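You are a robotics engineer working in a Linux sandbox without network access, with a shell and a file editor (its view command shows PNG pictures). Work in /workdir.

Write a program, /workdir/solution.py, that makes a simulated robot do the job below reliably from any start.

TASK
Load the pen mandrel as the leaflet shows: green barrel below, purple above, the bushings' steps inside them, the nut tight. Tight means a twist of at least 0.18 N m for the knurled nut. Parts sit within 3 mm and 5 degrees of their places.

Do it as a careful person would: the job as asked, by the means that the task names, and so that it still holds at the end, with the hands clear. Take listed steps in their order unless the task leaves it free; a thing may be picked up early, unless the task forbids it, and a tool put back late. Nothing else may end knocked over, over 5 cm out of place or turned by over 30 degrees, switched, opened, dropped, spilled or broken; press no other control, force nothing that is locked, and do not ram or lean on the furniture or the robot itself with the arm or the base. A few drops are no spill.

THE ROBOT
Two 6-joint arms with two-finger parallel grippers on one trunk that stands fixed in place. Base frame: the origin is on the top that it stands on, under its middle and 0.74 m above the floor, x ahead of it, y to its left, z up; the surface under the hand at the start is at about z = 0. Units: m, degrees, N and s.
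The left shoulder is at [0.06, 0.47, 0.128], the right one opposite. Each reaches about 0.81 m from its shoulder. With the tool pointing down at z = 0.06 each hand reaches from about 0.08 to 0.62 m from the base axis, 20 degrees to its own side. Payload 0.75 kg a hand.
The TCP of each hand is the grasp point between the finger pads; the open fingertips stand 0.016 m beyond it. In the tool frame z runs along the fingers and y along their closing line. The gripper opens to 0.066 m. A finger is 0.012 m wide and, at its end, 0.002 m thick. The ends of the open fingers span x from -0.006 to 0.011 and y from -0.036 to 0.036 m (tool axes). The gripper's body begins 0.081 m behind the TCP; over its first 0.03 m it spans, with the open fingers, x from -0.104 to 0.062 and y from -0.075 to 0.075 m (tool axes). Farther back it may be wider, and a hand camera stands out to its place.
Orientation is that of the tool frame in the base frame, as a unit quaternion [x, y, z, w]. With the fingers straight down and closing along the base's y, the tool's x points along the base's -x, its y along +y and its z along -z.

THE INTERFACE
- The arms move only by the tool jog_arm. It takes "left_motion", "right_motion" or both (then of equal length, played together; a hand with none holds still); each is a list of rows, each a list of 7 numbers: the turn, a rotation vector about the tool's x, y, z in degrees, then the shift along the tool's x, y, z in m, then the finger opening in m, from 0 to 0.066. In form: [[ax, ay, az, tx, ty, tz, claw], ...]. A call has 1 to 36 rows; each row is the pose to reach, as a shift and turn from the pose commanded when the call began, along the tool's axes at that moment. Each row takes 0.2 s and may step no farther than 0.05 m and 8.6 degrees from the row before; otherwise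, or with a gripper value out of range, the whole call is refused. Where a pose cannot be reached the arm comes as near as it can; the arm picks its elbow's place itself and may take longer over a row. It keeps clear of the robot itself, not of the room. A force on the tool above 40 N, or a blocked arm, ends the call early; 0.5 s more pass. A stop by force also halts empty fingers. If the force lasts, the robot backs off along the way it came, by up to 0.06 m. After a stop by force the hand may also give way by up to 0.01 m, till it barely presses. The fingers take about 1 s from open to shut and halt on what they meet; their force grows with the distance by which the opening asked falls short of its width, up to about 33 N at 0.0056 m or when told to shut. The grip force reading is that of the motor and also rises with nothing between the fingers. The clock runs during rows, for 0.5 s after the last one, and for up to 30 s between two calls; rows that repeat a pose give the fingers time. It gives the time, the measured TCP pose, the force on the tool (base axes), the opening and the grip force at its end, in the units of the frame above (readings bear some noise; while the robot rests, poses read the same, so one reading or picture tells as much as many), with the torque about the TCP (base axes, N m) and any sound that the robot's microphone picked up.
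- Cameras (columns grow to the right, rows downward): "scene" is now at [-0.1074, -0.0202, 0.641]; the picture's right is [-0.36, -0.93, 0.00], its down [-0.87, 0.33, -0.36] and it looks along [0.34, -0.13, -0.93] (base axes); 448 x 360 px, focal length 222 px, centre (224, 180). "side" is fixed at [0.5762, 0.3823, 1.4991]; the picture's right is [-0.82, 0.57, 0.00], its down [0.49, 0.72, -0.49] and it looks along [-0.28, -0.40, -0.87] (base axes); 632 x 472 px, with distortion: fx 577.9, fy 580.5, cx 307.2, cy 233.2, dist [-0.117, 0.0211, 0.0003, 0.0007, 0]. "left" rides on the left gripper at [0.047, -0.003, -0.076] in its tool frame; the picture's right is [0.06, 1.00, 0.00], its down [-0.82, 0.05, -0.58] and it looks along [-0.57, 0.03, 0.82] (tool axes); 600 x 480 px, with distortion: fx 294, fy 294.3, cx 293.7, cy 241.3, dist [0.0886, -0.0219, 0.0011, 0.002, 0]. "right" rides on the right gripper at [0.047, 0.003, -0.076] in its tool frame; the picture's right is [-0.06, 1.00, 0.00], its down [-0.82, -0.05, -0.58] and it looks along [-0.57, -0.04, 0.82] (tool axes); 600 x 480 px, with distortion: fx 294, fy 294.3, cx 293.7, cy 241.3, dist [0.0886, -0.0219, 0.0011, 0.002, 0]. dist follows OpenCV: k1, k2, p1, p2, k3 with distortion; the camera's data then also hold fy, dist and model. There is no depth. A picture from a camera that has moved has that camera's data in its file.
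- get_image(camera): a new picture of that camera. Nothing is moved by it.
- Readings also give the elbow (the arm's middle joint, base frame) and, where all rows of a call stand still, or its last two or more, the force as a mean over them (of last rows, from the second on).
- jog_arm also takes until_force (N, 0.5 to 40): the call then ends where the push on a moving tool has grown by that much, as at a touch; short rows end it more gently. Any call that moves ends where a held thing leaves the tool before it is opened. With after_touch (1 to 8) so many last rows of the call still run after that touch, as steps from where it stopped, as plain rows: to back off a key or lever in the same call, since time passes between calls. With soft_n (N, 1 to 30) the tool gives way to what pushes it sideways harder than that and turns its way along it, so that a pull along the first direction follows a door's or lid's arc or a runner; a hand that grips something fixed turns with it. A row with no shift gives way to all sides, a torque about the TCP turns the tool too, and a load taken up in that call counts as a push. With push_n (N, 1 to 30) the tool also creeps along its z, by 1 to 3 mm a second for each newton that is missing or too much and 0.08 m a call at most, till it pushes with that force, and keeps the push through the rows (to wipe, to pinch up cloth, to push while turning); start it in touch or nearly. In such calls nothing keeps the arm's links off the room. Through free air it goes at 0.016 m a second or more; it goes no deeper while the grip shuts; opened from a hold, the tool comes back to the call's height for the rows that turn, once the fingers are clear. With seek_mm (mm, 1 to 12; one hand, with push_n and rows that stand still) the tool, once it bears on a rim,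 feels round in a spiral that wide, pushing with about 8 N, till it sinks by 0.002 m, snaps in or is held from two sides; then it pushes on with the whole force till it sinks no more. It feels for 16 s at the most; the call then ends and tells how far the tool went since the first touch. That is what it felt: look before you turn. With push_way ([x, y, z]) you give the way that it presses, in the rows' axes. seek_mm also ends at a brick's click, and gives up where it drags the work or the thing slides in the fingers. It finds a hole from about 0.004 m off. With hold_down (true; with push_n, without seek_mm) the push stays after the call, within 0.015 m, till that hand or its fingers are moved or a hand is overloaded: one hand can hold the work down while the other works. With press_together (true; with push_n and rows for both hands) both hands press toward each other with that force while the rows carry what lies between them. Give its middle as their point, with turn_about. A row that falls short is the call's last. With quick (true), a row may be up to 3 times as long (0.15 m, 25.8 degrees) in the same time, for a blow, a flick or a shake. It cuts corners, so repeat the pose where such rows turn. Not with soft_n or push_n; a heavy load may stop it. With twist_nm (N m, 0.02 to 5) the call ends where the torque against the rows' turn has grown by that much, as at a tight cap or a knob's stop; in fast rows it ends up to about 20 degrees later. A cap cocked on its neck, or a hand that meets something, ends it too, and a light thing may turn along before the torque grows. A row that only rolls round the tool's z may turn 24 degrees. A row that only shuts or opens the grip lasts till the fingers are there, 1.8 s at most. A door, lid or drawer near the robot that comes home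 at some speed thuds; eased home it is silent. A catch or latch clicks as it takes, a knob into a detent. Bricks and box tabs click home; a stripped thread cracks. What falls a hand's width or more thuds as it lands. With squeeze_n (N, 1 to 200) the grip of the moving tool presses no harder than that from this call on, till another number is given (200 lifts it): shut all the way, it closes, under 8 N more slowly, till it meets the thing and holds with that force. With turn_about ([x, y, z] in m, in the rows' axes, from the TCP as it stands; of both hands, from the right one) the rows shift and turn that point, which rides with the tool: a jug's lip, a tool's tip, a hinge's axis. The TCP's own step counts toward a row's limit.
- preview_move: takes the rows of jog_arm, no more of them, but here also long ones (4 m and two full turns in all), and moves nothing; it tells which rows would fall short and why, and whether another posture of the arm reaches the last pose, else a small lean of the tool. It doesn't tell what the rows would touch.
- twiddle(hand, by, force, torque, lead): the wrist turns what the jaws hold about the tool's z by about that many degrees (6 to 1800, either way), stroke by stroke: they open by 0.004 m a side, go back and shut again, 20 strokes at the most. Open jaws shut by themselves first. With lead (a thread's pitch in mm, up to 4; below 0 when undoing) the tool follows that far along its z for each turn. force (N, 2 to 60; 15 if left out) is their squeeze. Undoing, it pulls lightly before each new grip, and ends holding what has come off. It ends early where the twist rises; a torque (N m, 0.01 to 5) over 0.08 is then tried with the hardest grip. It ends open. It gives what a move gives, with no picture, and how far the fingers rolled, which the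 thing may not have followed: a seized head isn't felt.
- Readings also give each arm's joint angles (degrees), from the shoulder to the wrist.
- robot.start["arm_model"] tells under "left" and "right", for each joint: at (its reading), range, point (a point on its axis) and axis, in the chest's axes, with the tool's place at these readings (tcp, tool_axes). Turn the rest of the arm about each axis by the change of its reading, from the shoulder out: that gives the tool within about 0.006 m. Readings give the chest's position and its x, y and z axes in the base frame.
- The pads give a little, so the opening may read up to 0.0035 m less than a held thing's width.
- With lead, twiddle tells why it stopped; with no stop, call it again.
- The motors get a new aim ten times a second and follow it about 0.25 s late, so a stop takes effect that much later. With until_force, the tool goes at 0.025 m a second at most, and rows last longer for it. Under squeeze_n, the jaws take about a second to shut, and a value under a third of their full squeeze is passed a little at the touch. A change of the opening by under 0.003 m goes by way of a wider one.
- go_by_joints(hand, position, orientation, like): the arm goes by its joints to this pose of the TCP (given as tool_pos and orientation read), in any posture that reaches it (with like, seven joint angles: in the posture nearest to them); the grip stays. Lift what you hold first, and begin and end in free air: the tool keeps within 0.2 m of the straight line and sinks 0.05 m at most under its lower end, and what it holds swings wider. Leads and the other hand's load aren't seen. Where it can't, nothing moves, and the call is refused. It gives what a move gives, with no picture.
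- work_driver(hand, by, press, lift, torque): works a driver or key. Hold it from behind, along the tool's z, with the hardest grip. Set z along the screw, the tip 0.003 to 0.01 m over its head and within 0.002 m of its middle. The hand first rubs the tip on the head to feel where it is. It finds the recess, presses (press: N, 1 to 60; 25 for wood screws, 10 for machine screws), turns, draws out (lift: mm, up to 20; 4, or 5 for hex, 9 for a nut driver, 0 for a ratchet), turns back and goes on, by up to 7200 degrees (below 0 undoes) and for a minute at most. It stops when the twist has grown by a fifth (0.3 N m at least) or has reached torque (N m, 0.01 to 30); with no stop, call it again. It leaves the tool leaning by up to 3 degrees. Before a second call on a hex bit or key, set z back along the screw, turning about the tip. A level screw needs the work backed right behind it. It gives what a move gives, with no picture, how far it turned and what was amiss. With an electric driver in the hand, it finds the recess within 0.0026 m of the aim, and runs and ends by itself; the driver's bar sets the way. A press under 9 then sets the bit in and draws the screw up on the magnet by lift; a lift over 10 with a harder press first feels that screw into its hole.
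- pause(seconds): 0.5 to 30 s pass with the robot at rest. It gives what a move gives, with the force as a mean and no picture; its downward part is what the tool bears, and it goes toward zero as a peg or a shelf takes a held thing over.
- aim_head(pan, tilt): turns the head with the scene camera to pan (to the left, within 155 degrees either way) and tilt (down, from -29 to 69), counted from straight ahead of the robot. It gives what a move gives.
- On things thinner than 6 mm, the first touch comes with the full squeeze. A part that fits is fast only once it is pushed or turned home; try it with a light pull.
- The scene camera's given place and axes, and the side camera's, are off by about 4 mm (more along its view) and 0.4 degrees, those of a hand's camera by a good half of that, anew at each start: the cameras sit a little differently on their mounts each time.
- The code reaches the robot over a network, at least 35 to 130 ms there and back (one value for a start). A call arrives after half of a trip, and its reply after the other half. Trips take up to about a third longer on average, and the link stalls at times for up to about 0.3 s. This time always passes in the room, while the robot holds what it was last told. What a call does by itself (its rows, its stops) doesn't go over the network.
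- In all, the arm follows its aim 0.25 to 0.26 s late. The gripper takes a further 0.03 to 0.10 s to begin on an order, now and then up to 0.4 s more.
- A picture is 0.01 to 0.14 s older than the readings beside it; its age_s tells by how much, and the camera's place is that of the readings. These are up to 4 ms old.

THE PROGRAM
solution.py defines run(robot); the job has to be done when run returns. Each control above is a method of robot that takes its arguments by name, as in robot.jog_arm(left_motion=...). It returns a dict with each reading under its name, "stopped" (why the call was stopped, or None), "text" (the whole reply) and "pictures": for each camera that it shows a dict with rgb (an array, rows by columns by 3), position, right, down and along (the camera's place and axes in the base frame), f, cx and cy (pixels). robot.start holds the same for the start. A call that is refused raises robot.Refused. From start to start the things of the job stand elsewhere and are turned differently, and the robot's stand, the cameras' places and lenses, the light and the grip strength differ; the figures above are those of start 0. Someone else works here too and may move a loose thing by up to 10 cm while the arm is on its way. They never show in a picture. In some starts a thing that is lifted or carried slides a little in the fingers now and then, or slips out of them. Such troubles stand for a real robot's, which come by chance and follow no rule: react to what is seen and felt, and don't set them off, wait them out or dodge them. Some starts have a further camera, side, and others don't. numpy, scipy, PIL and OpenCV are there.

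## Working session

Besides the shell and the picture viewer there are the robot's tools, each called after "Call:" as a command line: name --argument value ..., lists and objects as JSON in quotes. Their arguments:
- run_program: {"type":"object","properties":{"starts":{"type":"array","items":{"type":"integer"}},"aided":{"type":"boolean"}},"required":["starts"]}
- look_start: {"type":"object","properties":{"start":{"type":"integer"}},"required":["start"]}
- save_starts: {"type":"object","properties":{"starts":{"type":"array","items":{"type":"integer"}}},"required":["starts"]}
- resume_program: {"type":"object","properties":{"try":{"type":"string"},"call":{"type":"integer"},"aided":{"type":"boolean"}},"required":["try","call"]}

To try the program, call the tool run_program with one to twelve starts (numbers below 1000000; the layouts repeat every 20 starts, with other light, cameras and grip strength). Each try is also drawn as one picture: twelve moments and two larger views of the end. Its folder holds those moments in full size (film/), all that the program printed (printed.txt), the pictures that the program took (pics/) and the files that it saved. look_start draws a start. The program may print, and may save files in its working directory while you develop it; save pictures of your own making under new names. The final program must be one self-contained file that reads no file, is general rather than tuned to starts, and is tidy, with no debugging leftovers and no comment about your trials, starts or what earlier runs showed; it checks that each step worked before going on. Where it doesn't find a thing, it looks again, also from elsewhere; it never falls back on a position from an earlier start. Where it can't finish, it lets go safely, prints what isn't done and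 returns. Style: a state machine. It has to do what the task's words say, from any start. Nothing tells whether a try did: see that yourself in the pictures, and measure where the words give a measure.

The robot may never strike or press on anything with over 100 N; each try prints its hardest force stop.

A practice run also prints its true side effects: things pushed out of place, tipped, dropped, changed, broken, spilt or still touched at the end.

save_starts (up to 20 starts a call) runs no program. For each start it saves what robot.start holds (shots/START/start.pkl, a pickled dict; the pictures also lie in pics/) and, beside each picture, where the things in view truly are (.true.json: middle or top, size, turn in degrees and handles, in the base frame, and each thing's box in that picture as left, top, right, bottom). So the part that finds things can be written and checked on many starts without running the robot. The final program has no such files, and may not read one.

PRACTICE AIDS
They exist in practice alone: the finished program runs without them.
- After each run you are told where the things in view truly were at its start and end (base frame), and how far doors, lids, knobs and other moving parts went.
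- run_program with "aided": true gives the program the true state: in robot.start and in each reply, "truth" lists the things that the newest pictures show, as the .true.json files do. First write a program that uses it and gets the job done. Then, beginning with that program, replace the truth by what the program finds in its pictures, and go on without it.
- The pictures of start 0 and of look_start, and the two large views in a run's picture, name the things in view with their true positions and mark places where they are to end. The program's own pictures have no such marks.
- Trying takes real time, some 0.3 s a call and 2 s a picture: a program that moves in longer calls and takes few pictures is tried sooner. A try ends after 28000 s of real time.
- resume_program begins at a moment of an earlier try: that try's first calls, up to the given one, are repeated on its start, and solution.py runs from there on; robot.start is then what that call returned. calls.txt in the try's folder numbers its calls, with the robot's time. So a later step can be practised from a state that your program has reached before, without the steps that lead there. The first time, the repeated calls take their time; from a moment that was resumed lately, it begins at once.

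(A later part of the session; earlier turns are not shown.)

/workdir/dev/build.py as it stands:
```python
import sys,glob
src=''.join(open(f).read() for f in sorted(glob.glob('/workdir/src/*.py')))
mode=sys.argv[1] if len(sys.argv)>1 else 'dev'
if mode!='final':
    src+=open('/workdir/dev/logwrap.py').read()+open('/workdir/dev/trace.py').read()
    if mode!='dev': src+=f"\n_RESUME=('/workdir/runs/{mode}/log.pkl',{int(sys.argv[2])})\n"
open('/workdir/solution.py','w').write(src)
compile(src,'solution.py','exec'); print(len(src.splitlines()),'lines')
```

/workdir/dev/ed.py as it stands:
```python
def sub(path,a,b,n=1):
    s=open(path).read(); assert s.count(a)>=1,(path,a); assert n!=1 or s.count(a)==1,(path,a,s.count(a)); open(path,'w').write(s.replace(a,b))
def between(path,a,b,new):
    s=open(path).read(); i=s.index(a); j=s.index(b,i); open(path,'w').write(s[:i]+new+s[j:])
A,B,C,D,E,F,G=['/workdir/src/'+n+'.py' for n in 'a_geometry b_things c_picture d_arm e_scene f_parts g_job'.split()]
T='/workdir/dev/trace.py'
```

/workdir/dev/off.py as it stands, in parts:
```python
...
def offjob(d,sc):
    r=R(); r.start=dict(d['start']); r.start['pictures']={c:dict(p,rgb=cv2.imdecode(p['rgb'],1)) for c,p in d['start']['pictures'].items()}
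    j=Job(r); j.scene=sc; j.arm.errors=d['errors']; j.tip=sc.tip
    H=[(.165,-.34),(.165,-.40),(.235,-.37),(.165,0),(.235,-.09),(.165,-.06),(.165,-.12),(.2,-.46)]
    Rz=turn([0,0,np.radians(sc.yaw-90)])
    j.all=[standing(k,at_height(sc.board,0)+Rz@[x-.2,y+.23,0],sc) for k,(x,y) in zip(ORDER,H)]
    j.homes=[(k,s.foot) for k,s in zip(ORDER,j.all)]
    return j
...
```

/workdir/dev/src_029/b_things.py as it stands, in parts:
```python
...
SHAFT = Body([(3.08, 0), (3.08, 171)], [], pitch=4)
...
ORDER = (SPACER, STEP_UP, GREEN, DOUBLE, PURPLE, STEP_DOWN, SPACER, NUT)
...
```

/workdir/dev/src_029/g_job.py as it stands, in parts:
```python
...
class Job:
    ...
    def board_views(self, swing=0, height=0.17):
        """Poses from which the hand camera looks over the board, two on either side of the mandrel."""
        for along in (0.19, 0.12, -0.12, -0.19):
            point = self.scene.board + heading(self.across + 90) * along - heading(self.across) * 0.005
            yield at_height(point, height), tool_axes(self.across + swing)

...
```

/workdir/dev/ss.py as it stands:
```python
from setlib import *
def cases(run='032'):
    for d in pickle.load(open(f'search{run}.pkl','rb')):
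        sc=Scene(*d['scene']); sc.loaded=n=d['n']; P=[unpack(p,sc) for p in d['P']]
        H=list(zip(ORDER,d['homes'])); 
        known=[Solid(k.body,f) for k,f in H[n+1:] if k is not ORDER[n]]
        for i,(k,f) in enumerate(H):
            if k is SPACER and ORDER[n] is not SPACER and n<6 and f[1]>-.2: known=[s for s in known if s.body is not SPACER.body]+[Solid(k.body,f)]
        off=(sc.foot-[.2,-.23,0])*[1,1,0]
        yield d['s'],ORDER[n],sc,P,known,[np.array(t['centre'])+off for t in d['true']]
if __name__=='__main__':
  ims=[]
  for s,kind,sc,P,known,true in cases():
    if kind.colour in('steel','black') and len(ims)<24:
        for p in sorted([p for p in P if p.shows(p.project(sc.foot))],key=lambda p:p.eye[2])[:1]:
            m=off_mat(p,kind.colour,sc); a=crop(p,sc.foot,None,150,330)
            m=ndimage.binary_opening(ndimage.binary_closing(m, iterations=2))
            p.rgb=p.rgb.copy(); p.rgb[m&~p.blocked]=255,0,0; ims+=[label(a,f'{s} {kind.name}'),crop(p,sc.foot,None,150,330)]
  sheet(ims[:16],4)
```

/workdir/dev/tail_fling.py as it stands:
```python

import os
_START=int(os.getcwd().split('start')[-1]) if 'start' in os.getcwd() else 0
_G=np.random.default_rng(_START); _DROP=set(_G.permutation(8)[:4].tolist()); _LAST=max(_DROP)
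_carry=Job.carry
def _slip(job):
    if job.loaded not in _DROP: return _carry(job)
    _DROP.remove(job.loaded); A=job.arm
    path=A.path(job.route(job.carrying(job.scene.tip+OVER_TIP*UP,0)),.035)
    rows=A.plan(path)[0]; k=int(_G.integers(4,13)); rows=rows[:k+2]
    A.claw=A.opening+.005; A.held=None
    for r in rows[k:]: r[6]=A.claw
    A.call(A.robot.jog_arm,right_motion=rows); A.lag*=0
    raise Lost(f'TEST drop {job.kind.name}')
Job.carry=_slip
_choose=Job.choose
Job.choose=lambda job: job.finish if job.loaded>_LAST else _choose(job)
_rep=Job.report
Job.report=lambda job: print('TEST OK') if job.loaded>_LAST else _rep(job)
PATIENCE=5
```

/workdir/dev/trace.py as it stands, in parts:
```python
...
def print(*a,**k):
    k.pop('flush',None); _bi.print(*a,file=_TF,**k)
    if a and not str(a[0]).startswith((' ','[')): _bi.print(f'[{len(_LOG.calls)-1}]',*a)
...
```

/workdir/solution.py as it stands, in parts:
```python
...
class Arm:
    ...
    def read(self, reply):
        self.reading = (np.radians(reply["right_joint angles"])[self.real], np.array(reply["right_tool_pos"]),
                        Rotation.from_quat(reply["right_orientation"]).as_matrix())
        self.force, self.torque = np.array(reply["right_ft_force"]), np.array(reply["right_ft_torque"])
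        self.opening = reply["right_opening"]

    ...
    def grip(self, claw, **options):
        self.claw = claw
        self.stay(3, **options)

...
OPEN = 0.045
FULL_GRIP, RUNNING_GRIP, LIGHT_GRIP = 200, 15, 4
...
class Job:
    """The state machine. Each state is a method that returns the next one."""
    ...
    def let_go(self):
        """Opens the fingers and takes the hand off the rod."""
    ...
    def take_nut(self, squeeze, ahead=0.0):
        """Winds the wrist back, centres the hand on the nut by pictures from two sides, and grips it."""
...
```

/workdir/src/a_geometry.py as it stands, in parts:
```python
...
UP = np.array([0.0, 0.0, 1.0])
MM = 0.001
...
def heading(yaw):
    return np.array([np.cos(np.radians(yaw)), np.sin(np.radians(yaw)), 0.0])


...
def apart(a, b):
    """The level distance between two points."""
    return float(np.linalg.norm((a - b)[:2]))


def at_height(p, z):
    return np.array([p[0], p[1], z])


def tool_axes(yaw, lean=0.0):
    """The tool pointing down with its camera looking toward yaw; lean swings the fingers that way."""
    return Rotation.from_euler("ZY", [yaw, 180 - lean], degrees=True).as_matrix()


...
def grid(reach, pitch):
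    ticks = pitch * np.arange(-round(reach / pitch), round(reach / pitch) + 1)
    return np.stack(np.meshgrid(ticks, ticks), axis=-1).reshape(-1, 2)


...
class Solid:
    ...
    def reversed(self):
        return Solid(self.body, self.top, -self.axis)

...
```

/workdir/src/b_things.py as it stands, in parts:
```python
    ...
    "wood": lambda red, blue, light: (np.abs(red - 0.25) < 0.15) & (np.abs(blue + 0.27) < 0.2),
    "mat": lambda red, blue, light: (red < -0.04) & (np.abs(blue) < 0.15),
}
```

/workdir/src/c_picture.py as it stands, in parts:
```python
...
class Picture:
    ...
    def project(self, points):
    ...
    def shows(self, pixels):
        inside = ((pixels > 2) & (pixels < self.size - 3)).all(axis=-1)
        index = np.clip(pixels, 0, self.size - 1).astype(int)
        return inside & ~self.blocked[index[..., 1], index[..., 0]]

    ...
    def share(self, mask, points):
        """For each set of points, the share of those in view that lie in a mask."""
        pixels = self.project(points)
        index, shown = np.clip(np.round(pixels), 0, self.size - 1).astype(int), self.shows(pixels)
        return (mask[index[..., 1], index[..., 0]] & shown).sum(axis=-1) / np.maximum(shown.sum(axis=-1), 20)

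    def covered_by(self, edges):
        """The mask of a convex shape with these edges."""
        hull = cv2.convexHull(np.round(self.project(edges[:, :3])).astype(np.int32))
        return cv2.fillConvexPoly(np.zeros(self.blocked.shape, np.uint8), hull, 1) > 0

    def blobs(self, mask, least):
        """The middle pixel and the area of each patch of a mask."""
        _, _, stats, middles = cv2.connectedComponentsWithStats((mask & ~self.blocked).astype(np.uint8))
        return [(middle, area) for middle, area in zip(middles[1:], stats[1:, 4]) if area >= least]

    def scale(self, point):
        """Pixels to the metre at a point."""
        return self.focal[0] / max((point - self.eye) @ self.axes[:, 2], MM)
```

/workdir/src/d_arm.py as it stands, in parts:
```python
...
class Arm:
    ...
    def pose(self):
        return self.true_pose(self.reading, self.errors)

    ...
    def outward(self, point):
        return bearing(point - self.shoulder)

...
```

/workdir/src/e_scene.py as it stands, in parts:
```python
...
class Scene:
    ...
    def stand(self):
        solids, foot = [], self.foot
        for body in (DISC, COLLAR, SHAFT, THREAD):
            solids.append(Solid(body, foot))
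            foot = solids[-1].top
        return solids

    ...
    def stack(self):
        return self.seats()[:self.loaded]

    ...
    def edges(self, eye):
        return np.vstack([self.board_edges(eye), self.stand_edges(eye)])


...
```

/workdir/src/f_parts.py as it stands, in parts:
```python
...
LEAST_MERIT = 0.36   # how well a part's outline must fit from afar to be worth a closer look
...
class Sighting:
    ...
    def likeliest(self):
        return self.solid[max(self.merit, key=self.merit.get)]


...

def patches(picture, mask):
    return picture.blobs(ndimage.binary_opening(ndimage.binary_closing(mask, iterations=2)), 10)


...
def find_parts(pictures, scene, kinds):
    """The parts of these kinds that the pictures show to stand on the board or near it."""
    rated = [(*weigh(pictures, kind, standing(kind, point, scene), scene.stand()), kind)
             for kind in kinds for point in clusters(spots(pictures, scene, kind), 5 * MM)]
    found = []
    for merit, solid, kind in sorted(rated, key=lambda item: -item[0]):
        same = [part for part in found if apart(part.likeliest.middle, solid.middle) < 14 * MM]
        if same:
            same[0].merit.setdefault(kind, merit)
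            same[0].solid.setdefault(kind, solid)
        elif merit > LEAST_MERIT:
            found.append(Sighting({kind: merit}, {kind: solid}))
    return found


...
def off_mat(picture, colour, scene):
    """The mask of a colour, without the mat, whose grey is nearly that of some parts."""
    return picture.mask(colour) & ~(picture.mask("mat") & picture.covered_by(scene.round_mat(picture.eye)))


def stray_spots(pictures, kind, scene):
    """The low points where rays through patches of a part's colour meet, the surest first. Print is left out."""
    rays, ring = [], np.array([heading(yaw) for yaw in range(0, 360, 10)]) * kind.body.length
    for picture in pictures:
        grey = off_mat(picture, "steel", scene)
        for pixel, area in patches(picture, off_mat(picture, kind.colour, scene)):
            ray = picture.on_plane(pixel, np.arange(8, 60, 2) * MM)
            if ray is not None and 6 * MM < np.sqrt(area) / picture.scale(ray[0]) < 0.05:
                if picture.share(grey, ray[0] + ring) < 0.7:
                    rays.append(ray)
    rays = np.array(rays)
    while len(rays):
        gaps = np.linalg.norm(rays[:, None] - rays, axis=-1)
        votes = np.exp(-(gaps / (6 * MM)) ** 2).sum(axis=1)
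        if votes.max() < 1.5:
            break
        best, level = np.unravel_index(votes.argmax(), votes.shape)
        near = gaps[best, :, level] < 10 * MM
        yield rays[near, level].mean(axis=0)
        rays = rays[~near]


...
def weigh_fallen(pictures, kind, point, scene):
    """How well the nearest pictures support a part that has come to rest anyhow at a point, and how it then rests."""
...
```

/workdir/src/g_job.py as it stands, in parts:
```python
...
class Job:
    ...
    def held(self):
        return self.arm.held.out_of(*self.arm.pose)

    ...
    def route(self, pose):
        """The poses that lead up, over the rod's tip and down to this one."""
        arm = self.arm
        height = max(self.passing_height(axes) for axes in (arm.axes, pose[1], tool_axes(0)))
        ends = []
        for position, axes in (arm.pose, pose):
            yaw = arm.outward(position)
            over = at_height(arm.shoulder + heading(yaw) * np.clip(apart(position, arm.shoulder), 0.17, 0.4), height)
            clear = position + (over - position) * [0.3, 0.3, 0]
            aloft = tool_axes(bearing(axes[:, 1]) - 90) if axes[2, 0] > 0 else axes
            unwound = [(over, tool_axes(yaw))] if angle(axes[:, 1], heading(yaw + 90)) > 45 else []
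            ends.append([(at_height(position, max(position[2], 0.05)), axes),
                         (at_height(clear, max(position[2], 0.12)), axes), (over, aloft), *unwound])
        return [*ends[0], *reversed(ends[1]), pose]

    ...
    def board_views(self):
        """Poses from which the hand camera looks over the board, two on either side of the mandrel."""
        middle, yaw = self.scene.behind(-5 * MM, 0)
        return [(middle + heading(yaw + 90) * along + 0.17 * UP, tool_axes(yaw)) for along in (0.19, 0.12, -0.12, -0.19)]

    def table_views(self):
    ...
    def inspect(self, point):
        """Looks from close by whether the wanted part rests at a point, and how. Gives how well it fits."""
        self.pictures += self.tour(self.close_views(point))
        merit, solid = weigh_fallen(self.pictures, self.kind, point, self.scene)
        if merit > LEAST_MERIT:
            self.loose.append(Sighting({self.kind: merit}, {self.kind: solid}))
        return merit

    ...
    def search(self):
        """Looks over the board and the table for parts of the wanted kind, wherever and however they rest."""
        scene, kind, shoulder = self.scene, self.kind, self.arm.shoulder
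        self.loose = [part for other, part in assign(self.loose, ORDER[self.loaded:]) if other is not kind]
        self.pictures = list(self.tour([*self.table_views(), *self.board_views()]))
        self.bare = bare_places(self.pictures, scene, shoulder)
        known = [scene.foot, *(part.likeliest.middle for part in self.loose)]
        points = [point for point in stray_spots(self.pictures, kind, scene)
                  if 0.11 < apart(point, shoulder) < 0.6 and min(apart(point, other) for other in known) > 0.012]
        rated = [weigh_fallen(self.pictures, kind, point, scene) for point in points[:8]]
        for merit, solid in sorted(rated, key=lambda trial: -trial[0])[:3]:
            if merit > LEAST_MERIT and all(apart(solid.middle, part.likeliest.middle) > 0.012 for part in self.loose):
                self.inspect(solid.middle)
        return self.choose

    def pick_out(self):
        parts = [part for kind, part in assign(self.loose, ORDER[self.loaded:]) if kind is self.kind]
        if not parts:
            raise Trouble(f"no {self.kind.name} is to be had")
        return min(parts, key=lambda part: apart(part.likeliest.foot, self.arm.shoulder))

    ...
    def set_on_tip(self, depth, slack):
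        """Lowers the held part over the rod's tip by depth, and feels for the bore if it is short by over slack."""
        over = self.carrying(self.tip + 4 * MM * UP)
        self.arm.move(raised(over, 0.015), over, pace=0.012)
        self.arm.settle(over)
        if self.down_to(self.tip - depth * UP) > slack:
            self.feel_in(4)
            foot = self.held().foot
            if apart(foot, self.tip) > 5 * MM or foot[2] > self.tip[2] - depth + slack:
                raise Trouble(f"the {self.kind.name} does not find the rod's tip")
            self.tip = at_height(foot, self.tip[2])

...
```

View /tmp/m.jpg

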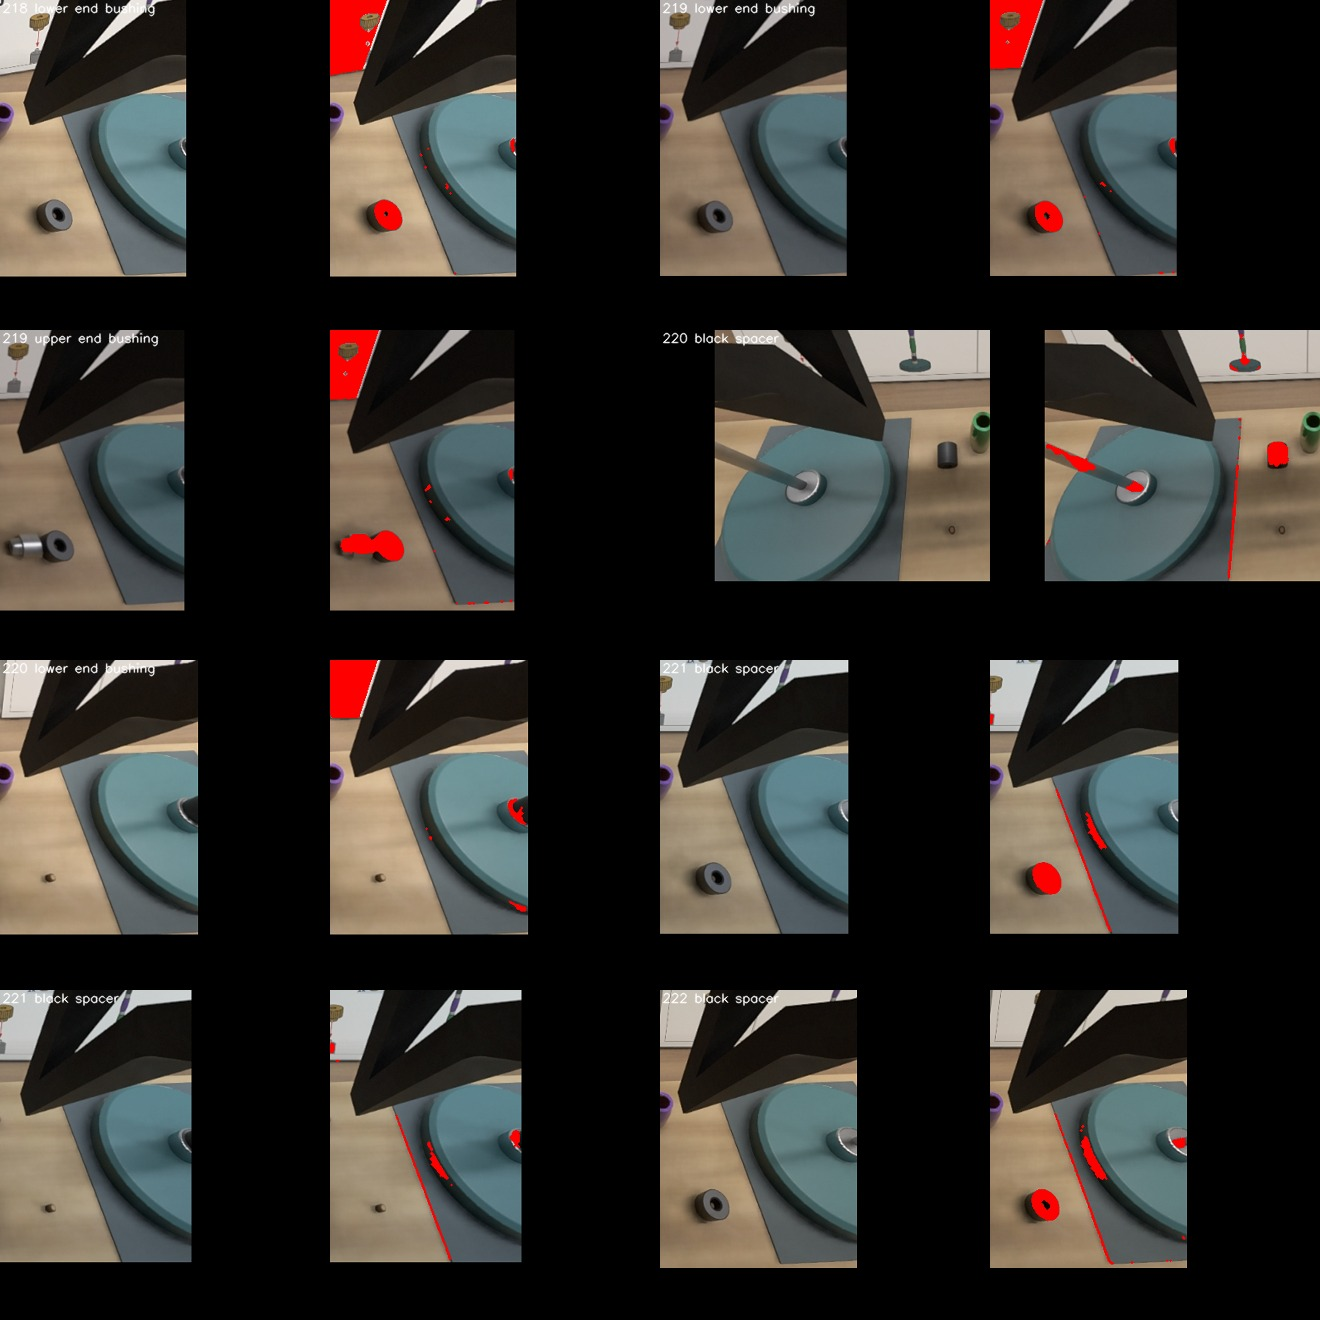

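```bash
cd /workdir/dev; cat > p.py <<'E'
from ed import *
sub(B,'"mat": lambda red, blue, light: (red < -0.04) & (np.abs(blue) < 0.15),','"mat": lambda red, blue, light: (red < -0.04) & (np.abs(blue) < 0.25),')
sub(F,'''def patches(picture, mask):
    return picture.blobs(ndimage.binary_opening(ndimage.binary_closing(mask, iterations=2)), 10)
''','''def patches(picture, mask, trim=1):
    return picture.blobs(ndimage.binary_opening(ndimage.binary_closing(mask, iterations=2), iterations=trim), 10)
''')
between(F,'def stray_spots(','''            ray = picture.on_plane''','''def stray_spots(pictures, kind, scene, known):
    """The low points where rays through patches of a part's colour meet, the surest first.

    Print and the known solids are left out.
    """
    rays, ring = [], np.array([heading(yaw) for yaw in range(0, 360, 10)]) * kind.body.length
    for picture in pictures:
        grey, mask = off_mat(picture, "steel", scene), off_mat(picture, kind.colour, scene)
        for solid in known:
            mask &= ~picture.covered_by(solid.edges(picture.eye))
        for pixel, area in patches(picture, mask, 2):
''')
E
python p.py; cat > s2.py <<'E'
from ss import *
sh=np.array([.06,-.47,0])
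for s,kind,sc,P,known,true in cases():
    t0=time.time(); K=known+sc.stand()[1:]+sc.stack()
    pts=[p for p in stray_spots(P,kind,sc,K) if .11<apart(p,sh)<.6]
    M=[off_mat(p,kind.colour,sc) for p in P]; ball=np.array([[*g,0] for g in grid(.005,.002)])
    def fill(q):
        v=[(p.share(m,q+ball),p.scale(q)) for p,m in zip(P,M) if p.shows(p.project(q+ball)).all()]
        return np.average([a for a,b in v],weights=[b for a,b in v]) if v else 0
    print(s,kind.name,len(true),'%.1fs'%(time.time()-t0),*[('*%.0f'%(1e3*min(np.linalg.norm(p-t) for t in true)) if min(apart(p,t) for t in true)<.012 else str(p.round(2)))+':%.2f'%fill(p) for p in pts])
E
python s2.py
```

```text
218 lower end bushing 2 0.5s *2:1.00 [ 0.11 -0.91  0.01]:0.85 [ 0.22 -0.74  0.01]:0.56 [ 0.06 -0.78  0.01]:0.65 [ 0.17 -1.02  0.01]:0.65
219 lower end bushing 2 0.6s *4:0.75 [ 0.1  -0.92  0.01]:0.84 [ 0.11 -0.79  0.01]:0.52 [ 0.09 -0.76  0.01]:0.65 [ 0.21 -0.75  0.01]:0.56 [ 0.06 -0.78  0.01]:0.86
219 purple barrel 1 0.5s *2:0.94
219 upper end bushing 1 0.5s *4:0.98 [ 0.09 -0.76  0.01]:0.68 [ 0.21 -0.75  0.01]:0.54 [ 0.1  -0.92  0.01]:0.80 [ 0.06 -0.92  0.02]:0.95 [ 0.11 -0.79  0.01]:0.49 [ 0.06 -0.78  0.01]:0.80
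220 black spacer 2 0.5s *1:0.92 *4:0.65 [ 0.34 -0.18  0.02]:0.40 [ 0.21 -0.74  0.01]:0.27 [ 0.2  -0.16  0.04]:0.18 [ 0.1  -0.92  0.01]:0.23
220 lower end bushing 2 0.5s *4:0.98 [ 0.25 -0.31  0.03]:1.00 [ 0.1  -0.92  0.01]:0.67 [ 0.21 -0.75  0.01]:0.53
221 black spacer 2 0.7s *4:0.90 *8:1.00 [ 0.33 -0.11  0.02]:0.68 [ 0.44 -0.49  0.02]:0.27 [ 0.45 -0.51  0.01]:0.29
221 green barrel 1 0.5s *7:1.00
221 purple barrel 1 0.5s *2:1.00
221 black spacer 1 0.6s *6:0.97 [ 0.33 -0.11  0.02]:0.62 [ 0.03 -0.12  0.01]:0.11 [ 0.04 -0.04  0.02]:0.68
222 black spacer 2 0.6s *6:0.85 *4:0.87 [ 0.03 -0.12  0.01]:0.33 [ 0.1  -0.92  0.01]:0.77 [ 0.21 -0.75  0.01]:0.53 [ 0.34 -0.18  0.02]:0.97 [ 0.09 -0.76  0.01]:0.69 [ 0.1  -0.79  0.01]:0.63 [ 0.05 -0.78  0.05]:0.48 [ 0.33 -0.23  0.01]:0.26 [ 0.18 -0.77  0.01]:0.39
222 purple barrel 1 0.5s *12:0.77 [ 0.22 -0.21  0.05]:0.49 [ 0.25 -0.22  0.06]:0.77
222 upper end bushing 1 0.6s *8:0.81 [ 0.1  -0.92  0.01]:0.66 [ 0.21 -0.75  0.01]:0.43 [ 0.05 -0.78  0.01]:0.53 [ 0.27 -0.55  0.01]:0.25 [ 0.07 -0.93  0.01]:0.51
222 black spacer 1 0.6s *4:1.00 [ 0.34 -0.17  0.02]:0.97 [ 0.1  -0.92  0.01]:0.80 [ 0.21 -0.75  0.01]:0.62 [ 0.1  -0.79  0.01]:0.62 [ 0.09 -0.76  0.01]:0.68 [ 0.19 -0.77  0.01]:0.46 [ 0.15 -1.02  0.01]:0.68 [ 0.07 -0.95  0.01]:0.89 [ 0.08 -0.91  0.01]:0.42 [ 0.07 -0.93  0.01]:0.69 [ 0.03 -0.12  0.01]:0.28 [ 0.07 -0.91  0.01]:0.68 [ 0.08 -0.84  0.04]:0.30 [ 0.33 -0.23  0.01]:0.22
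223 green barrel 1 0.5s *1:1.00
```

```bash
cd /workdir/dev; cat > p.py <<'E'
from ed import *
between(G,'''        known = [scene.foot, *(part''','''    def pick_out(''','''        known, found = [*scene.stand()[1:], *scene.stack(), *(part.likeliest for part in self.loose)], 0
        points = [point for point in stray_spots(self.pictures, kind, scene, known) if apart(point, shoulder) < 0.62]
        for point in points[:8]:
            merit, solid = weigh_fallen(self.pictures, kind, point, scene)
            if merit > LEAST_MERIT and all(apart(solid.middle, part.likeliest.middle) > 0.012 for part in self.loose):
                found += self.inspect(solid.middle) > 0.55
            if found == ORDER[self.loaded:].count(kind):
                break
        return self.choose

''')
sub(G,'''        if merit > LEAST_MERIT:
            self.loose.append(''','''        if merit > 0.42:
            self.loose.append(''')
sub(G,'''        ends = []
        for position, axes in (arm.pose, pose):
            yaw = arm.outward(position)
''','''        ends, yaws = [], [arm.outward(arm.position), arm.outward(pose[0])]
        for (position, axes), yaw in zip((arm.pose, pose), yaws):
''')
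sub(G,'''        return [*ends[0], *reversed(ends[1]), pose]''','''        arc = [(at_height(arm.shoulder + heading(yaw) * 0.28, height), tool_axes(yaw))
               for yaw in np.linspace(*yaws, int(np.ptp(yaws) / 60) + 2)[1:-1]]
        return [*ends[0], *arc, *reversed(ends[1]), pose]''')
sub(G,'''        return [(middle + heading(yaw + 90) * along + 0.17 * UP, tool_axes(yaw)) for along in (0.19, 0.12, -0.12, -0.19)]
''','''        for along in (0.19, 0.12, -0.12, -0.19):
            yield at_height(middle + heading(yaw + 90) * along, 0.17), tool_axes(yaw)
''')
sub(G,"if apart(point, shoulder) < 0.62]","\n                  if 0.11 < apart(point, shoulder) < 0.62]")
sub(G,"scene, known) \n","scene, known)\n")
E
python p.py; awk '/^\[108[0-9]\]/{f=1} f' ../runs/032_start222/trace.txt | cut -c1-260 | head -70; ls ../runs/032_start222/ov* | tail -12
```

```text
[1080] t=1276.8 pick_up black spacer
      settle True [-0.1  0.1  0.  -2.  -0.1  0.5]
      locate_fallen 0.96 by [-0.3  0.7  0. ]
      settle True [ 0.   0.1  0.  -0.7 -0.5  0.4]
   [1085] {'squeeze_n': 200} p [ 0.2131 -0.0909  0.0305] f [1.1, 1.4, 3.0] tz -0.12 w 0.0178 
      r_read 0.4060 [ 80.1  11.3 123.3 -45.8  34.3 -91.1]
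[1086] t=1283.4 carry black spacer
      held 0.86 foot by [ 0.7 -0.2  4.6] axis [-48.3   0. ] -> [-50.1   0. ]
      rod [-0.   0.2  0.   0.6  0.8 -0.3] agr 0.88
      truth: [ 0.2  -0.23] yaw -90.0 black spacer [-2.0, -1.0] z[0.247, 0.268] t1; green pen barrel [-1.0, 0.0] z[0.084, 0.138] t0; double bushing [0.0, 0.0] z[0.131, 0.159] t0; purple pen barrel [0.0, 0.0] z[0.152, 0.196] t0; end bushing [0.0, 0.0] z[0.189, 0
[1089] t=1293.2 thread black spacer
      settle True [ 0.2  0.5 -0.4 -1.1 -1.4 -0.6]
   [1096] {'until_force': 18} p [ 0.1982 -0.2433  0.2602] f [1.5, 2.5, 7.6] tz -0.05 w 0.0178 
      down_to 0.2300 left 6.6
[1096] t=1300.6 feel_in black spacer
   [1097] {'push_n': 8, 'seek_mm': 4} p [ 0.2002 -0.2389  0.2337] f [0.0, 1.2, -1.0] tz -0.01 w 0.0178 ['the right tool went since the first touch: [0.0019, 0.0038, -0.0265]', 'stopped in row 2 (right hand): it sank and bears again, or is held from two sides; 
the black spacer does not find the rod's tip
[1097] t=1307.5 recover black spacer
[1097] t=1307.5 get_clear black spacer
[1098] t=1309.4 carry black spacer
      held 0.84 foot by [-0.5  0.5  0.1] axis [-50.1   0. ] -> [-50.   -0.1]
      rod [-0.1  0.1  0.   0.4  0.7 -0.1] agr 0.84
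      truth: [ 0.2  -0.23] yaw -90.0 black spacer [-5.0, -6.0] z[0.252, 0.273] t1; green pen barrel [-1.0, 0.0] z[0.084, 0.138] t0; double bushing [0.0, 0.0] z[0.131, 0.159] t0; purple pen barrel [0.0, 0.0] z[0.152, 0.196] t0; end bushing [0.0, 0.0] z[0.189, 0
[1100] t=1311.6 thread black spacer
      settle True [-0.3 -0.   0.   0.  -0.2 -0.9]
   [1102] {'until_force': 18} p [ 0.1968 -0.243   0.2605] f [-0.8, 1.2, 8.2] tz 0.01 w 0.0178 
      down_to 0.2300 left 7.2
[1102] t=1315.0 feel_in black spacer
   [1103] {'push_n': 8, 'seek_mm': 4} p [ 0.1975 -0.2494  0.2598] f [1.1, -5.6, 10.8] tz -0.07 w 0.0178 ['the right tool went since the first touch: [0.0008, -0.0059, -0.0007]']
the black spacer does not find the rod's tip
[1103] t=1332.1 recover black spacer
[1103] t=1332.1 get_clear black spacer
[1104] t=1333.6 carry black spacer
      held 0.85 foot by [0.1 0.1 0.1] axis [-50.   -0.1] -> [-50.1  -0.1]
      rod [-0.1  0.1  0.   0.9  0.9 -0.3] agr 0.90
      truth: [ 0.2  -0.23] yaw -90.0 black spacer [-5.0, -6.0] z[0.252, 0.273] t3; green pen barrel [0.0, 0.0] z[0.084, 0.138] t0; double bushing [0.0, 0.0] z[0.131, 0.159] t0; purple pen barrel [0.0, 0.0] z[0.152, 0.196] t0; end bushing [0.0, 0.0] z[0.189, 0.
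[1106] t=1335.8 thread black spacer
      settle True [ 0.1 -0.2  0.4 -0.4  0.8  1.7]
   [1113] {'until_force': 18} p [ 0.1994 -0.2426  0.2603] f [-0.7, -0.7, 11.4] tz -0.06 w 0.0178 
      down_to 0.2300 left 6.8
[1113] t=1343.0 feel_in black spacer
   [1114] {'push_n': 8, 'seek_mm': 4} p [ 0.2006 -0.2424  0.2341] f [0.9, 2.4, -1.7] tz -0.05 w 0.0178 ['the right tool went since the first touch: [0.0012, -0.0005, -0.026]', 'stopped in row 2 (right hand): it sank and bears again, or is held from two sides; 
[1114] t=1352.1 lower black spacer
   [1115] {'until_force': 18} p [ 0.2006 -0.2407  0.2344] f [0.9, 1.0, -5.2] tz 0.01 w 0.0178 
      down_to 0.2110 left -0.4
[1115] t=1352.8 let_go black spacer
[1117] t=1356.4 check black spacer
      rod [-0.4  0.3  0.   0.4  0.7 -0.3] agr 0.67
      truth: [ 0.2  -0.23] yaw -90.0 black spacer [0.0, 0.0] z[0.21, 0.23] t0; end bushing [0.0, 0.0] z[0.07, 0.091] t0; green pen barrel [0.0, 0.0] z[0.084, 0.138] t0; double bushing [0.0, 0.0] z[0.131, 0.159] t0; purple pen barrel [0.0, 0.0] z[0.152, 0.196] 
      rise black spacer -0.8
[1119] t=1357.6 finish knurled nut
TEST OK
../runs/032_start222/ov076_fallen.jpg
../runs/032_start222/ov077_fallen.jpg
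../runs/032_start222/ov078_fallen.jpg
../runs/032_start222/ov079_locf.jpg
../runs/032_start222/ov080_locf.jpg
../runs/032_start222/ov081_held.jpg
../runs/032_start222/ov082_rod.jpg
../runs/032_start222/ov083_held.jpg
../runs/032_start222/ov084_rod.jpg
../runs/032_start222/ov085_held.jpg
../runs/032_start222/ov086_rod.jpg
../runs/032_start222/ov087_rise.jpg
```

```bash
cd /workdir/dev; cat > p.py <<'E'
from ed import *
sub(G,'''            foot = self.held().foot
            if apart(foot, self.tip) > 5 * MM or foot[2]''','''            foot, beside = self.held().foot, self.kind.body.radii[0] + SHAFT.radius
            if apart(foot, self.tip) > 0.67 * beside or foot[2]''')
E
python p.py; tail -150 ../runs/029_start133/calls.txt | cut -c1-150 | awk 'NR%1==0' | grep -v "get_image" | tail -5; cat nut.py; grep -h "took" ../runs/02[5-8]_*/trace.txt | wc -l; for r in ../runs/01[678]_* ../runs/02[0-8]_*; do [ -f $r/trace.txt ] && grep -q took $r/trace.txt && echo -n "$(basename $r | sed s/_start/:/) $(grep 'truth:' $r/trace.txt | tail -1 | sed 's/.*truth: \(\[[^]]*\] yaw [-0-9.]*\).*/\1/' | tr -s ' '); "; done
```

```text
574 767.2 s jog_arm
575 768.2 s jog_arm
576 774.9 s jog_arm
577 776.7 s jog_arm
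579 782.1 s jog_arm
import sys,re,glob
for d in sorted(glob.glob(f'/workdir/runs/{sys.argv[1]}_start*')):
    out=[];
    for l in open(d+'/trace.txt'):
        m=re.search(r"\('k', [^)]*\], (-?\d+)\.0, \d+\)",l); s=re.search(r"\('m', [^)]*\], (-?\d+)\.0, \d+\)",l)
        rel=(int(m[1])-int(s[1]))%360 if m and s else None
        if re.search(r'\] t=.* (run_down|tighten|finish)',l): out.append('|'+l.split()[2][0].upper())
        elif 'took' in l: out.append(f'@{rel}')
        elif 'back' in l and rel is not None: out.append(f'@{rel}')
        elif 'rolled' in l: w=l.split(); out.append(('' if w[1]=='True' else '!')+w[4].replace('0.','.'))
        elif 'rise knurled' in l: out.append('rise '+l.split()[-1])
    s=' '.join(out); print(d[-11:],s.count('|R'),s[s.rfind('|R',0,s.find('|T')):])
105
016:40 [ 0.199 -0.228] yaw -92.0; 016:41 [ 0.2 -0.229] yaw -93.0; 016:42 [ 0.2 -0.23] yaw -92.0; 016:43 [ 0.202 -0.232] yaw -95.0; 016:44 [ 0.201 -0.231] yaw -95.0; 016:45 [ 0.204 -0.234] yaw -96.0; 016:46 [ 0.198 -0.228] yaw -96.0; 016:47 [ 0.201 -0.231] yaw -93.0; 016:48 [ 0.2 -0.229] yaw -98.0; 016:50 [ 0.2 -0.229] yaw -94.0; 016:52 [ 0.2 -0.228] yaw -97.0; 016:54 [ 0.198 -0.225] yaw -96.0; 017:0 [ 0.198 -0.227] yaw -97.0; 017:1 [ 0.201 -0.231] yaw -94.0; 017:2 [ 0.2 -0.23] yaw -92.0; 017:49 [ 0.201 -0.231] yaw -103.0; 017:51 [ 0.2 -0.229] yaw -97.0; 017:53 [ 0.2 -0.229] yaw -93.0; 017:55 [ 0.199 -0.227] yaw -95.0; 017:57 [ 0.201 -0.231] yaw -93.0; 017:59 [ 0.202 -0.231] yaw -93.0; 017:60 [ 0.203 -0.234] yaw -95.0; 017:61 [ 0.201 -0.229] yaw -90.0; 018:63 [ 0.198 -0.226] yaw -95.0; 018:64 [ 0.199 -0.227] yaw -93.0; 018:65 [ 0.2 -0.231] yaw -92.0; 018:66 [ 0.202 -0.233] yaw -94.0; 018:67 [ 0.201 -0.231] yaw -95.0; 018:68 [ 0.199 -0.228] yaw -94.0; 018:69 [ 0.2 -0.229] yaw -92.0; 018:74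 [ 0.205 -0.235] yaw -98.0; 027:120 ; 027:121 ; 027:122 ; 027:123 ; 027:124 ; 027:125 ; 027:126 ; 027:127 ; 027:128 ; 027:129 ; 027:130 ; 027:131 ; 
```

```bash
cd /workdir/dev; for r in 016 017 018 027; do python nut.py $r | grep "|T" | cut -c1-250; done; tail -90 ../runs/029_start133/calls.txt | awk '{printf "%s%.1f ", substr($4,1,1), $2-p; p=$2}'
```

```text
016_start40 7 |R @12 !-.11 |T @125 .18 .22 .23 .21 .3 .23 .32 rise 0.0 |F
016_start41 7 |R @16 !-.14 |T @146 .12 .16 .18 .22 .16 .17 .09 .05 .01 .11 .19 .19 |T @136 .22 .24 .24 .27 .29 .31 rise 0.2 @126 -.26 @127 -.26 @128 -.21 @131 -.19 @133 -.19 @134 -.18 @136 -.16 @139 -.16 @141 -.12 @143 -.18 @145 -.13 @146 -.17 @148 -
016_start42 7 |R @13 !-.1 |T @146 .11 .12 -.01 .04 .12 .19 .16 .21 .21 .2 .2 .26 |T @134 .26 .2 .21 .2 .18 .15 .15 .14 .07 .08 -.03 .1 |T @130 .25 .26 .28 .26 .33 .3 rise 1.0 |F
016_start43 7 |R @18 !-.1 |T @143 .17 .2 .17 .18 .22 .23 .22 .23 .24 .3 .25 .24 |T @124 .22 .34 .32 rise 1.0 @121 -.08 @121 -.11 @121 -.12 @122 -.15 @122 -.18 @123 -.26 @123 -.28 @123 -.26 @125 -.22 @127 -.22 @129 -.19 @130 -.19 @133 -.16 @135 -.17 @
016_start44 7 |R @18 !-.11 |T @146 .14 .16 .19 .17 .16 .13 .07 .06 -.04 .12 .17 .19 |T @138 .2 .24 .23 .26 .22 .27 .26 .24 .23 .18 .18 .17 |T @126 .28 .34 .34 rise 1.0 |F
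016_start45 7 |R @18 !-.12 |T @135 .23 .24 .25 .22 .3 .31 rise 0.8 @124 -.16 @124 -.19 @125 -.16 @125 -.11 @126 -.01 @126 -.05 @126 -.13 @126 -.15 @126 -.16 @128 -.17 @129 -.18 @132 -.18 @134 -.14 @136 -.16 @138 |F
016_start46 7 |R @17 !-.06 |T @148 .15 .11 .06 .06 .05 -.13 .11 .15 .16 .17 .23 .21 |T @141 .21 .2 .14 .23 .24 .24 .27 .28 .22 .22 .2 .15 |T @128 .27 .33 .35 rise 1.0 |F
016_start47 7 |R @16 !-.09 |T @144 .17 .18 .2 .18 .19 .18 .1 .1 .03 .17 .17 .21 |T @137 .21 .25 .28 .25 .28 .24 .24 .2 .17 .18 .15 .16 |T @128 .23 .27 .36 .31 rise 1.0 @122 -.15 @122 -.16 @123 -.14 @123 -.07 @123 -.06 @122 -.07 @123 -.15 @123 -.13 @1
016_start48 7 |R @20 !-.09 |T @144 .11 .18 .2 .17 .21 .22 .21 .22 .27 .22 .2 .16 |T @128 .26 .27 .28 .28 .33 .35 rise 0.8 |F
016_start50 7 |R @15 !-.14 |T @142 .19 .18 .19 .19 .2 .18 .24 .24 .23 .2 .08 .05 |T @130 .22 .28 .29 .3 rise 0.8 |F
016_start52 7 |R @21 !-.1 |T @135 .24 .22 .24 .32 .25 .28 .32 rise 1.0 |F
016_start54 7 |R @18 !-.07 |T @143 .17 .21 .2 .09 .21 .14 .13 .09 .11 .03 -.01 .08 |T @138 .23 .23 .27 .25 .3 .32 rise 1.0 |F
/017_start0 7 |R @18 !-.09 |T @134 .19 .21 .21 .25 .25 .27 .32 .34 rise 1.0 |F
/017_start1 7 |R @15 !-.16 |T @140 .2 .18 .19 .22 .26 .24 .27 .2 .17 .13 .13 .09 |T @130 .26 .32 .31 rise 1.2 |F
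/017_start2 7 |R @15 !-.11 |T @138 .21 .2 .24 .26 .22 .18 .16 .1 .1 .08 -.01 -.02 |T @131 .27 .28 .33 .32 rise 0.8 |F
017_start49 7 |R @27 !-.1 |T @149 .2 .18 .19 .2 .2 .23 .17 .2 .26 .22 .24 .14 |T @135 .23 .28 .3 .22 .3 rise 0.0 |F
017_start51 7 |R @18 !-.12 |T @142 .16 .21 .23 .19 .19 .22 .24 .23 .22 .18 .18 .13 |T @129 .23 .29 .27 .31 rise 1.0 |F
017_start53 7 |R @15 !-.14 |T @138 .16 .18 .17 .16 .11 .07 .04 .0 -.01 .14 .21 .2 |T @136 .17 .19 .17 .25 .2 .19 .14 .14 .06 .06 .05 .02 |T @129 .21 .2 .26 .29 .31 rise 1.0 |F
017_start55 7 |R @16 !-.12 |T @144 .18 .14 .11 .1 .1 .02 .08 .11 .19 .19 .2 .22 |T @137 .14 .22 .22 .22 .23 .14 .13 .12 .13 .1 .09 .02 |T @132 .21 .29 .27 .27 .22 .24 .24 .2 .2 .15 .16 .12 |T @126 .25 .32 .35 rise 0.0 |F
017_start57 7 |R @14 !-.13 |T @137 .19 .19 .2 .18 .22 .29 .24 .26 .28 .3 rise 0.0 |F
017_start59 7 |R @16 !-.1 |T @142 .17 .19 .19 .23 .2 .16 .2 .1 .07 -.03 .05 .11 |T @134 .22 .25 .22 .27 .28 .31 .32 rise 1.0 |F
017_start60 7 |R @16 !-.16 |T @139 .19 .18 .19 .14 .13 .12 .08 .08 .06 .0 .02 .11 |T @135 .21 .18 .24 .17 .2 .19 .17 .18 .11 .06 .09 .02 |T @129 .22 .26 .27 .26 .29 .3 rise 1.0 |F
018_start63 7 |R @15 !-.05 |T @116 .06 -.02 .08 .17 .17 .19 .25 .24 .28 .24 .32 .29 rise 0.5 |F
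018_start64 7 |R @15 !-.08 |T @126 .18 .23 .24 .21 .25 .32 .29 rise 0.5 |F
018_start65 7 |R @14 !-.14 |T @148 .12 .06 .0 .09 .15 .16 .18 .18 .2 .27 .25 .27 |T @134 .24 .28 .29 .28 .34 rise 1.0 |F
018_start66 7 |R @17 !-.07 |T @147 .15 .12 .16 .14 .09 .08 .02 .1 .14 .17 .18 .17 |T @137 .2 .22 .24 .24 .26 .27 .31 .32 rise 1.0 |F
018_start67 7 |R @16 !-.06 |T @146 .16 .14 .15 .21 .15 .14 .07 .07 .0 .01 .1 .16 |T @139 .19 .2 .24 .27 .26 .29 .28 .32 rise 1.0 |F
018_start68 7 |R @18 !-.11 |T @148 .15 .14 .16 .17 .19 .2 .14 .06 .03 .16 .17 .24 |T @137 .22 .22 .22 .26 .26 .31 .36 rise 1.0 |F
018_start69 7 |R @16 !-.08 |T @142 .2 .19 .08 .06 .07 .01 .02 .15 .23 .21 .23 .22 |T @136 .22 .22 .28 .28 .24 .17 .17 .17 .11 .09 .03 .04 |T @132 .25 .29 .28 .29 rise 0.5 |F
018_start74 7 |R @18 !-.17 |T @148 .18 .14 .2 .18 .2 .26 .25 .26 .26 .29 .22 .21 |T @131 .14 .25 .32 .32 rise 1.2 |F
27_start120 7 |R @None !-.05 |T @None .11 .16 .18 .24 .21 .21 .18 .16 .17 .15 .08 .04 |T @None .23 .25 .27 .28 .27 .36 .36 rise 1.0 |F
27_start121 7 |R @None !-.12 |T @None .21 .17 .19 .13 .1 .1 -.08 .12 .17 .23 .21 .23 |T @None .27 .28 .29 .3 rise 0.2 |F
27_start122 7 |R @None !-.07 |T @None .15 .16 .22 .2 .2 .25 .23 .23 .19 .12 .12 .09 |T @None .22 .21 .29 .29 rise 0.0 |F
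27_start123 7 |R @None !-.12 |T @None .14 .15 .14 .15 .17 .14 .13 .06 .17 .21 .24 .25 |T @None .21 .25 .26 .07 .16 .28 .3 .3 rise 1.0 |F
27_start124 7 |R @None !-.11 |T @None .1 .06 .03 .03 .11 .19 .19 .18 .19 .21 .15 .24 |T @None .23 .23 .23 .28 .27 .28 .32 .25 .28 .29 rise 0.8 |F
27_start125 7 |R @None !-.14 |T @None .14 .14 .15 .21 .21 .26 .23 .19 .13 .11 .04 .02 |T @None .26 .25 .28 .32 .33 rise 0.8 |F
27_start126 7 |R @None !-.09 |T @None .15 .14 .19 .18 .2 .18 .16 .2 .25 .26 .24 .31 |T @None .25 .27 .28 .24 .17 .19 .1 .08 .0 .09 .19 .3 |T @None .27 .31 .32 rise 1.2 |F
27_start127 7 |R @None !-.11 |T @None .18 .2 .19 .22 .18 .27 .25 .28 .31 .33 rise -0.2 |F
27_start128 7 |R @None !-.11 |T @None .2 .24 .26 .27 .28 .33 .29 rise 1.0 |F
27_start129 7 |R @None !-.09 |T @None .23 .19 .19 .23 .23 .26 .27 .3 .3 rise 0.8 |F
27_start130 7 |R @None !-.08 |T @None .2 .23 .25 .21 .21 .28 .29 .33 rise 1.2 |F
27_start131 7 |R @None !-.13 |T @None .17 .21 .19 .25 .19 .24 .16 .22 .16 .16 .05 .05 |T @None .23 .26 .27 .33 .32 rise 0.2 |F
j647.1 j0.8 j0.8 g0.0 j3.7 j0.8 j0.8 g0.1 j1.0 j0.8 j0.8 j0.9 j0.9 j2.0 j7.7 j1.6 j4.4 j3.3 j0.7 j0.8 g0.1 j3.8 j0.7 j0.8 g0.1 j1.0 j0.8 j0.8 j0.8 j0.8 j2.0 j10.7 j1.4 j2.9 j3.2 j1.0 j0.8 g0.1 j3.7 j0.8 g0.1 j1.1 j0.9 j0.7 j1.6 j1.0 j1.0 j1.0 j1.0 j0.9 j1.0 j1.0 j1.0 j1.0 j1.0 j1.0 j0.9 j1.4 j5.3 j3.2 j0.8 j0.8 g0.0 j3.7 j0.8 j0.8 g0.1 j1.0 j0.8 j0.8 j0.9 j0.9 j1.9 j1.0 j1.0 j1.0 j1.0 j1.0 j1.0 j0.9 j1.0 j1.0 j1.0 j1.4 j1.2 j1.0 j6.7 j1.8 g0.1 j5.3 
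```

```bash
cd /workdir/dev; python - <<'E'
s=open('tail_fling.py').read()
s=s.replace("_DROP=set(_G.permutation(8)[:4].tolist())","_DROP=set(_G.permutation(7)[:3].tolist())|({7} if _START%2 else set())").replace("PATIENCE=5\n","""_after=Job.after; _NO=[0]
def _aft(job,t):
    _NO[0]+='to be had' in str(t)
    if _NO[0]>1: print(t); return job.report
    return _after(job,t)
Job.after=_aft
def _rd(job):
    job.take_nut(RUNNING_GRIP); job.arm.grip(OPEN); job.scene.loaded=8; job.let_go(); return job.finish
Job.run_down=_rd
""")
open('tail_fling.py','w').write(s)
E
python hb.py | tail -8; python build.py dev; cat tail_fling.py >> ../solution.py
```

```text
1989 lines
Traceback (most recent call last):
  File "/workdir/dev/hb.py", line 20, in <module>
    if j.choose_hold():
       ~~~~~~~~~~~~~^^
  File "src", line 1532, in choose_hold
  File "src", line 1233, in clearance
TypeError: dbg.Scene.behind() argument after * must be an iterable, not NoneType
```

```bash
cd /workdir/dev; sed -i 's/j=Job(r); j.scene=sc;/j=Job(r); sc.leaflet=sc.leaflet or (.135,0); j.scene=sc;/' off.py; python hb.py | tail -8
```

```text
0 [ 0.161 -0.342  0.028] 34 T(0,14 g2) T(0,0 g1) T(0,14 g8) XXXX235 T(0,27 g3)
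1 [ 0.319 -0.273  0.008] 90 L90(0,27 g1) L90(-90,27 g-1) L90(-180,27 g5) L90(-90,-16 g8) XXXX346
4 [ 0.333 -0.079  0.01 ] 90 T(-180,-32 g6) XXXX72 XXXX144 XXXX216 XXXX288
0 [ 0.319 -0.286  0.009] 90 L90(-180,-16 g12) XXXX74 XXXX146 L90(-180,27 g0) L90(90,27 g5)
Counter({'L90': 169, 'T': 125, 'L180': 10, 'X': 8, 'L0': 5}) 33.5582971572876
```

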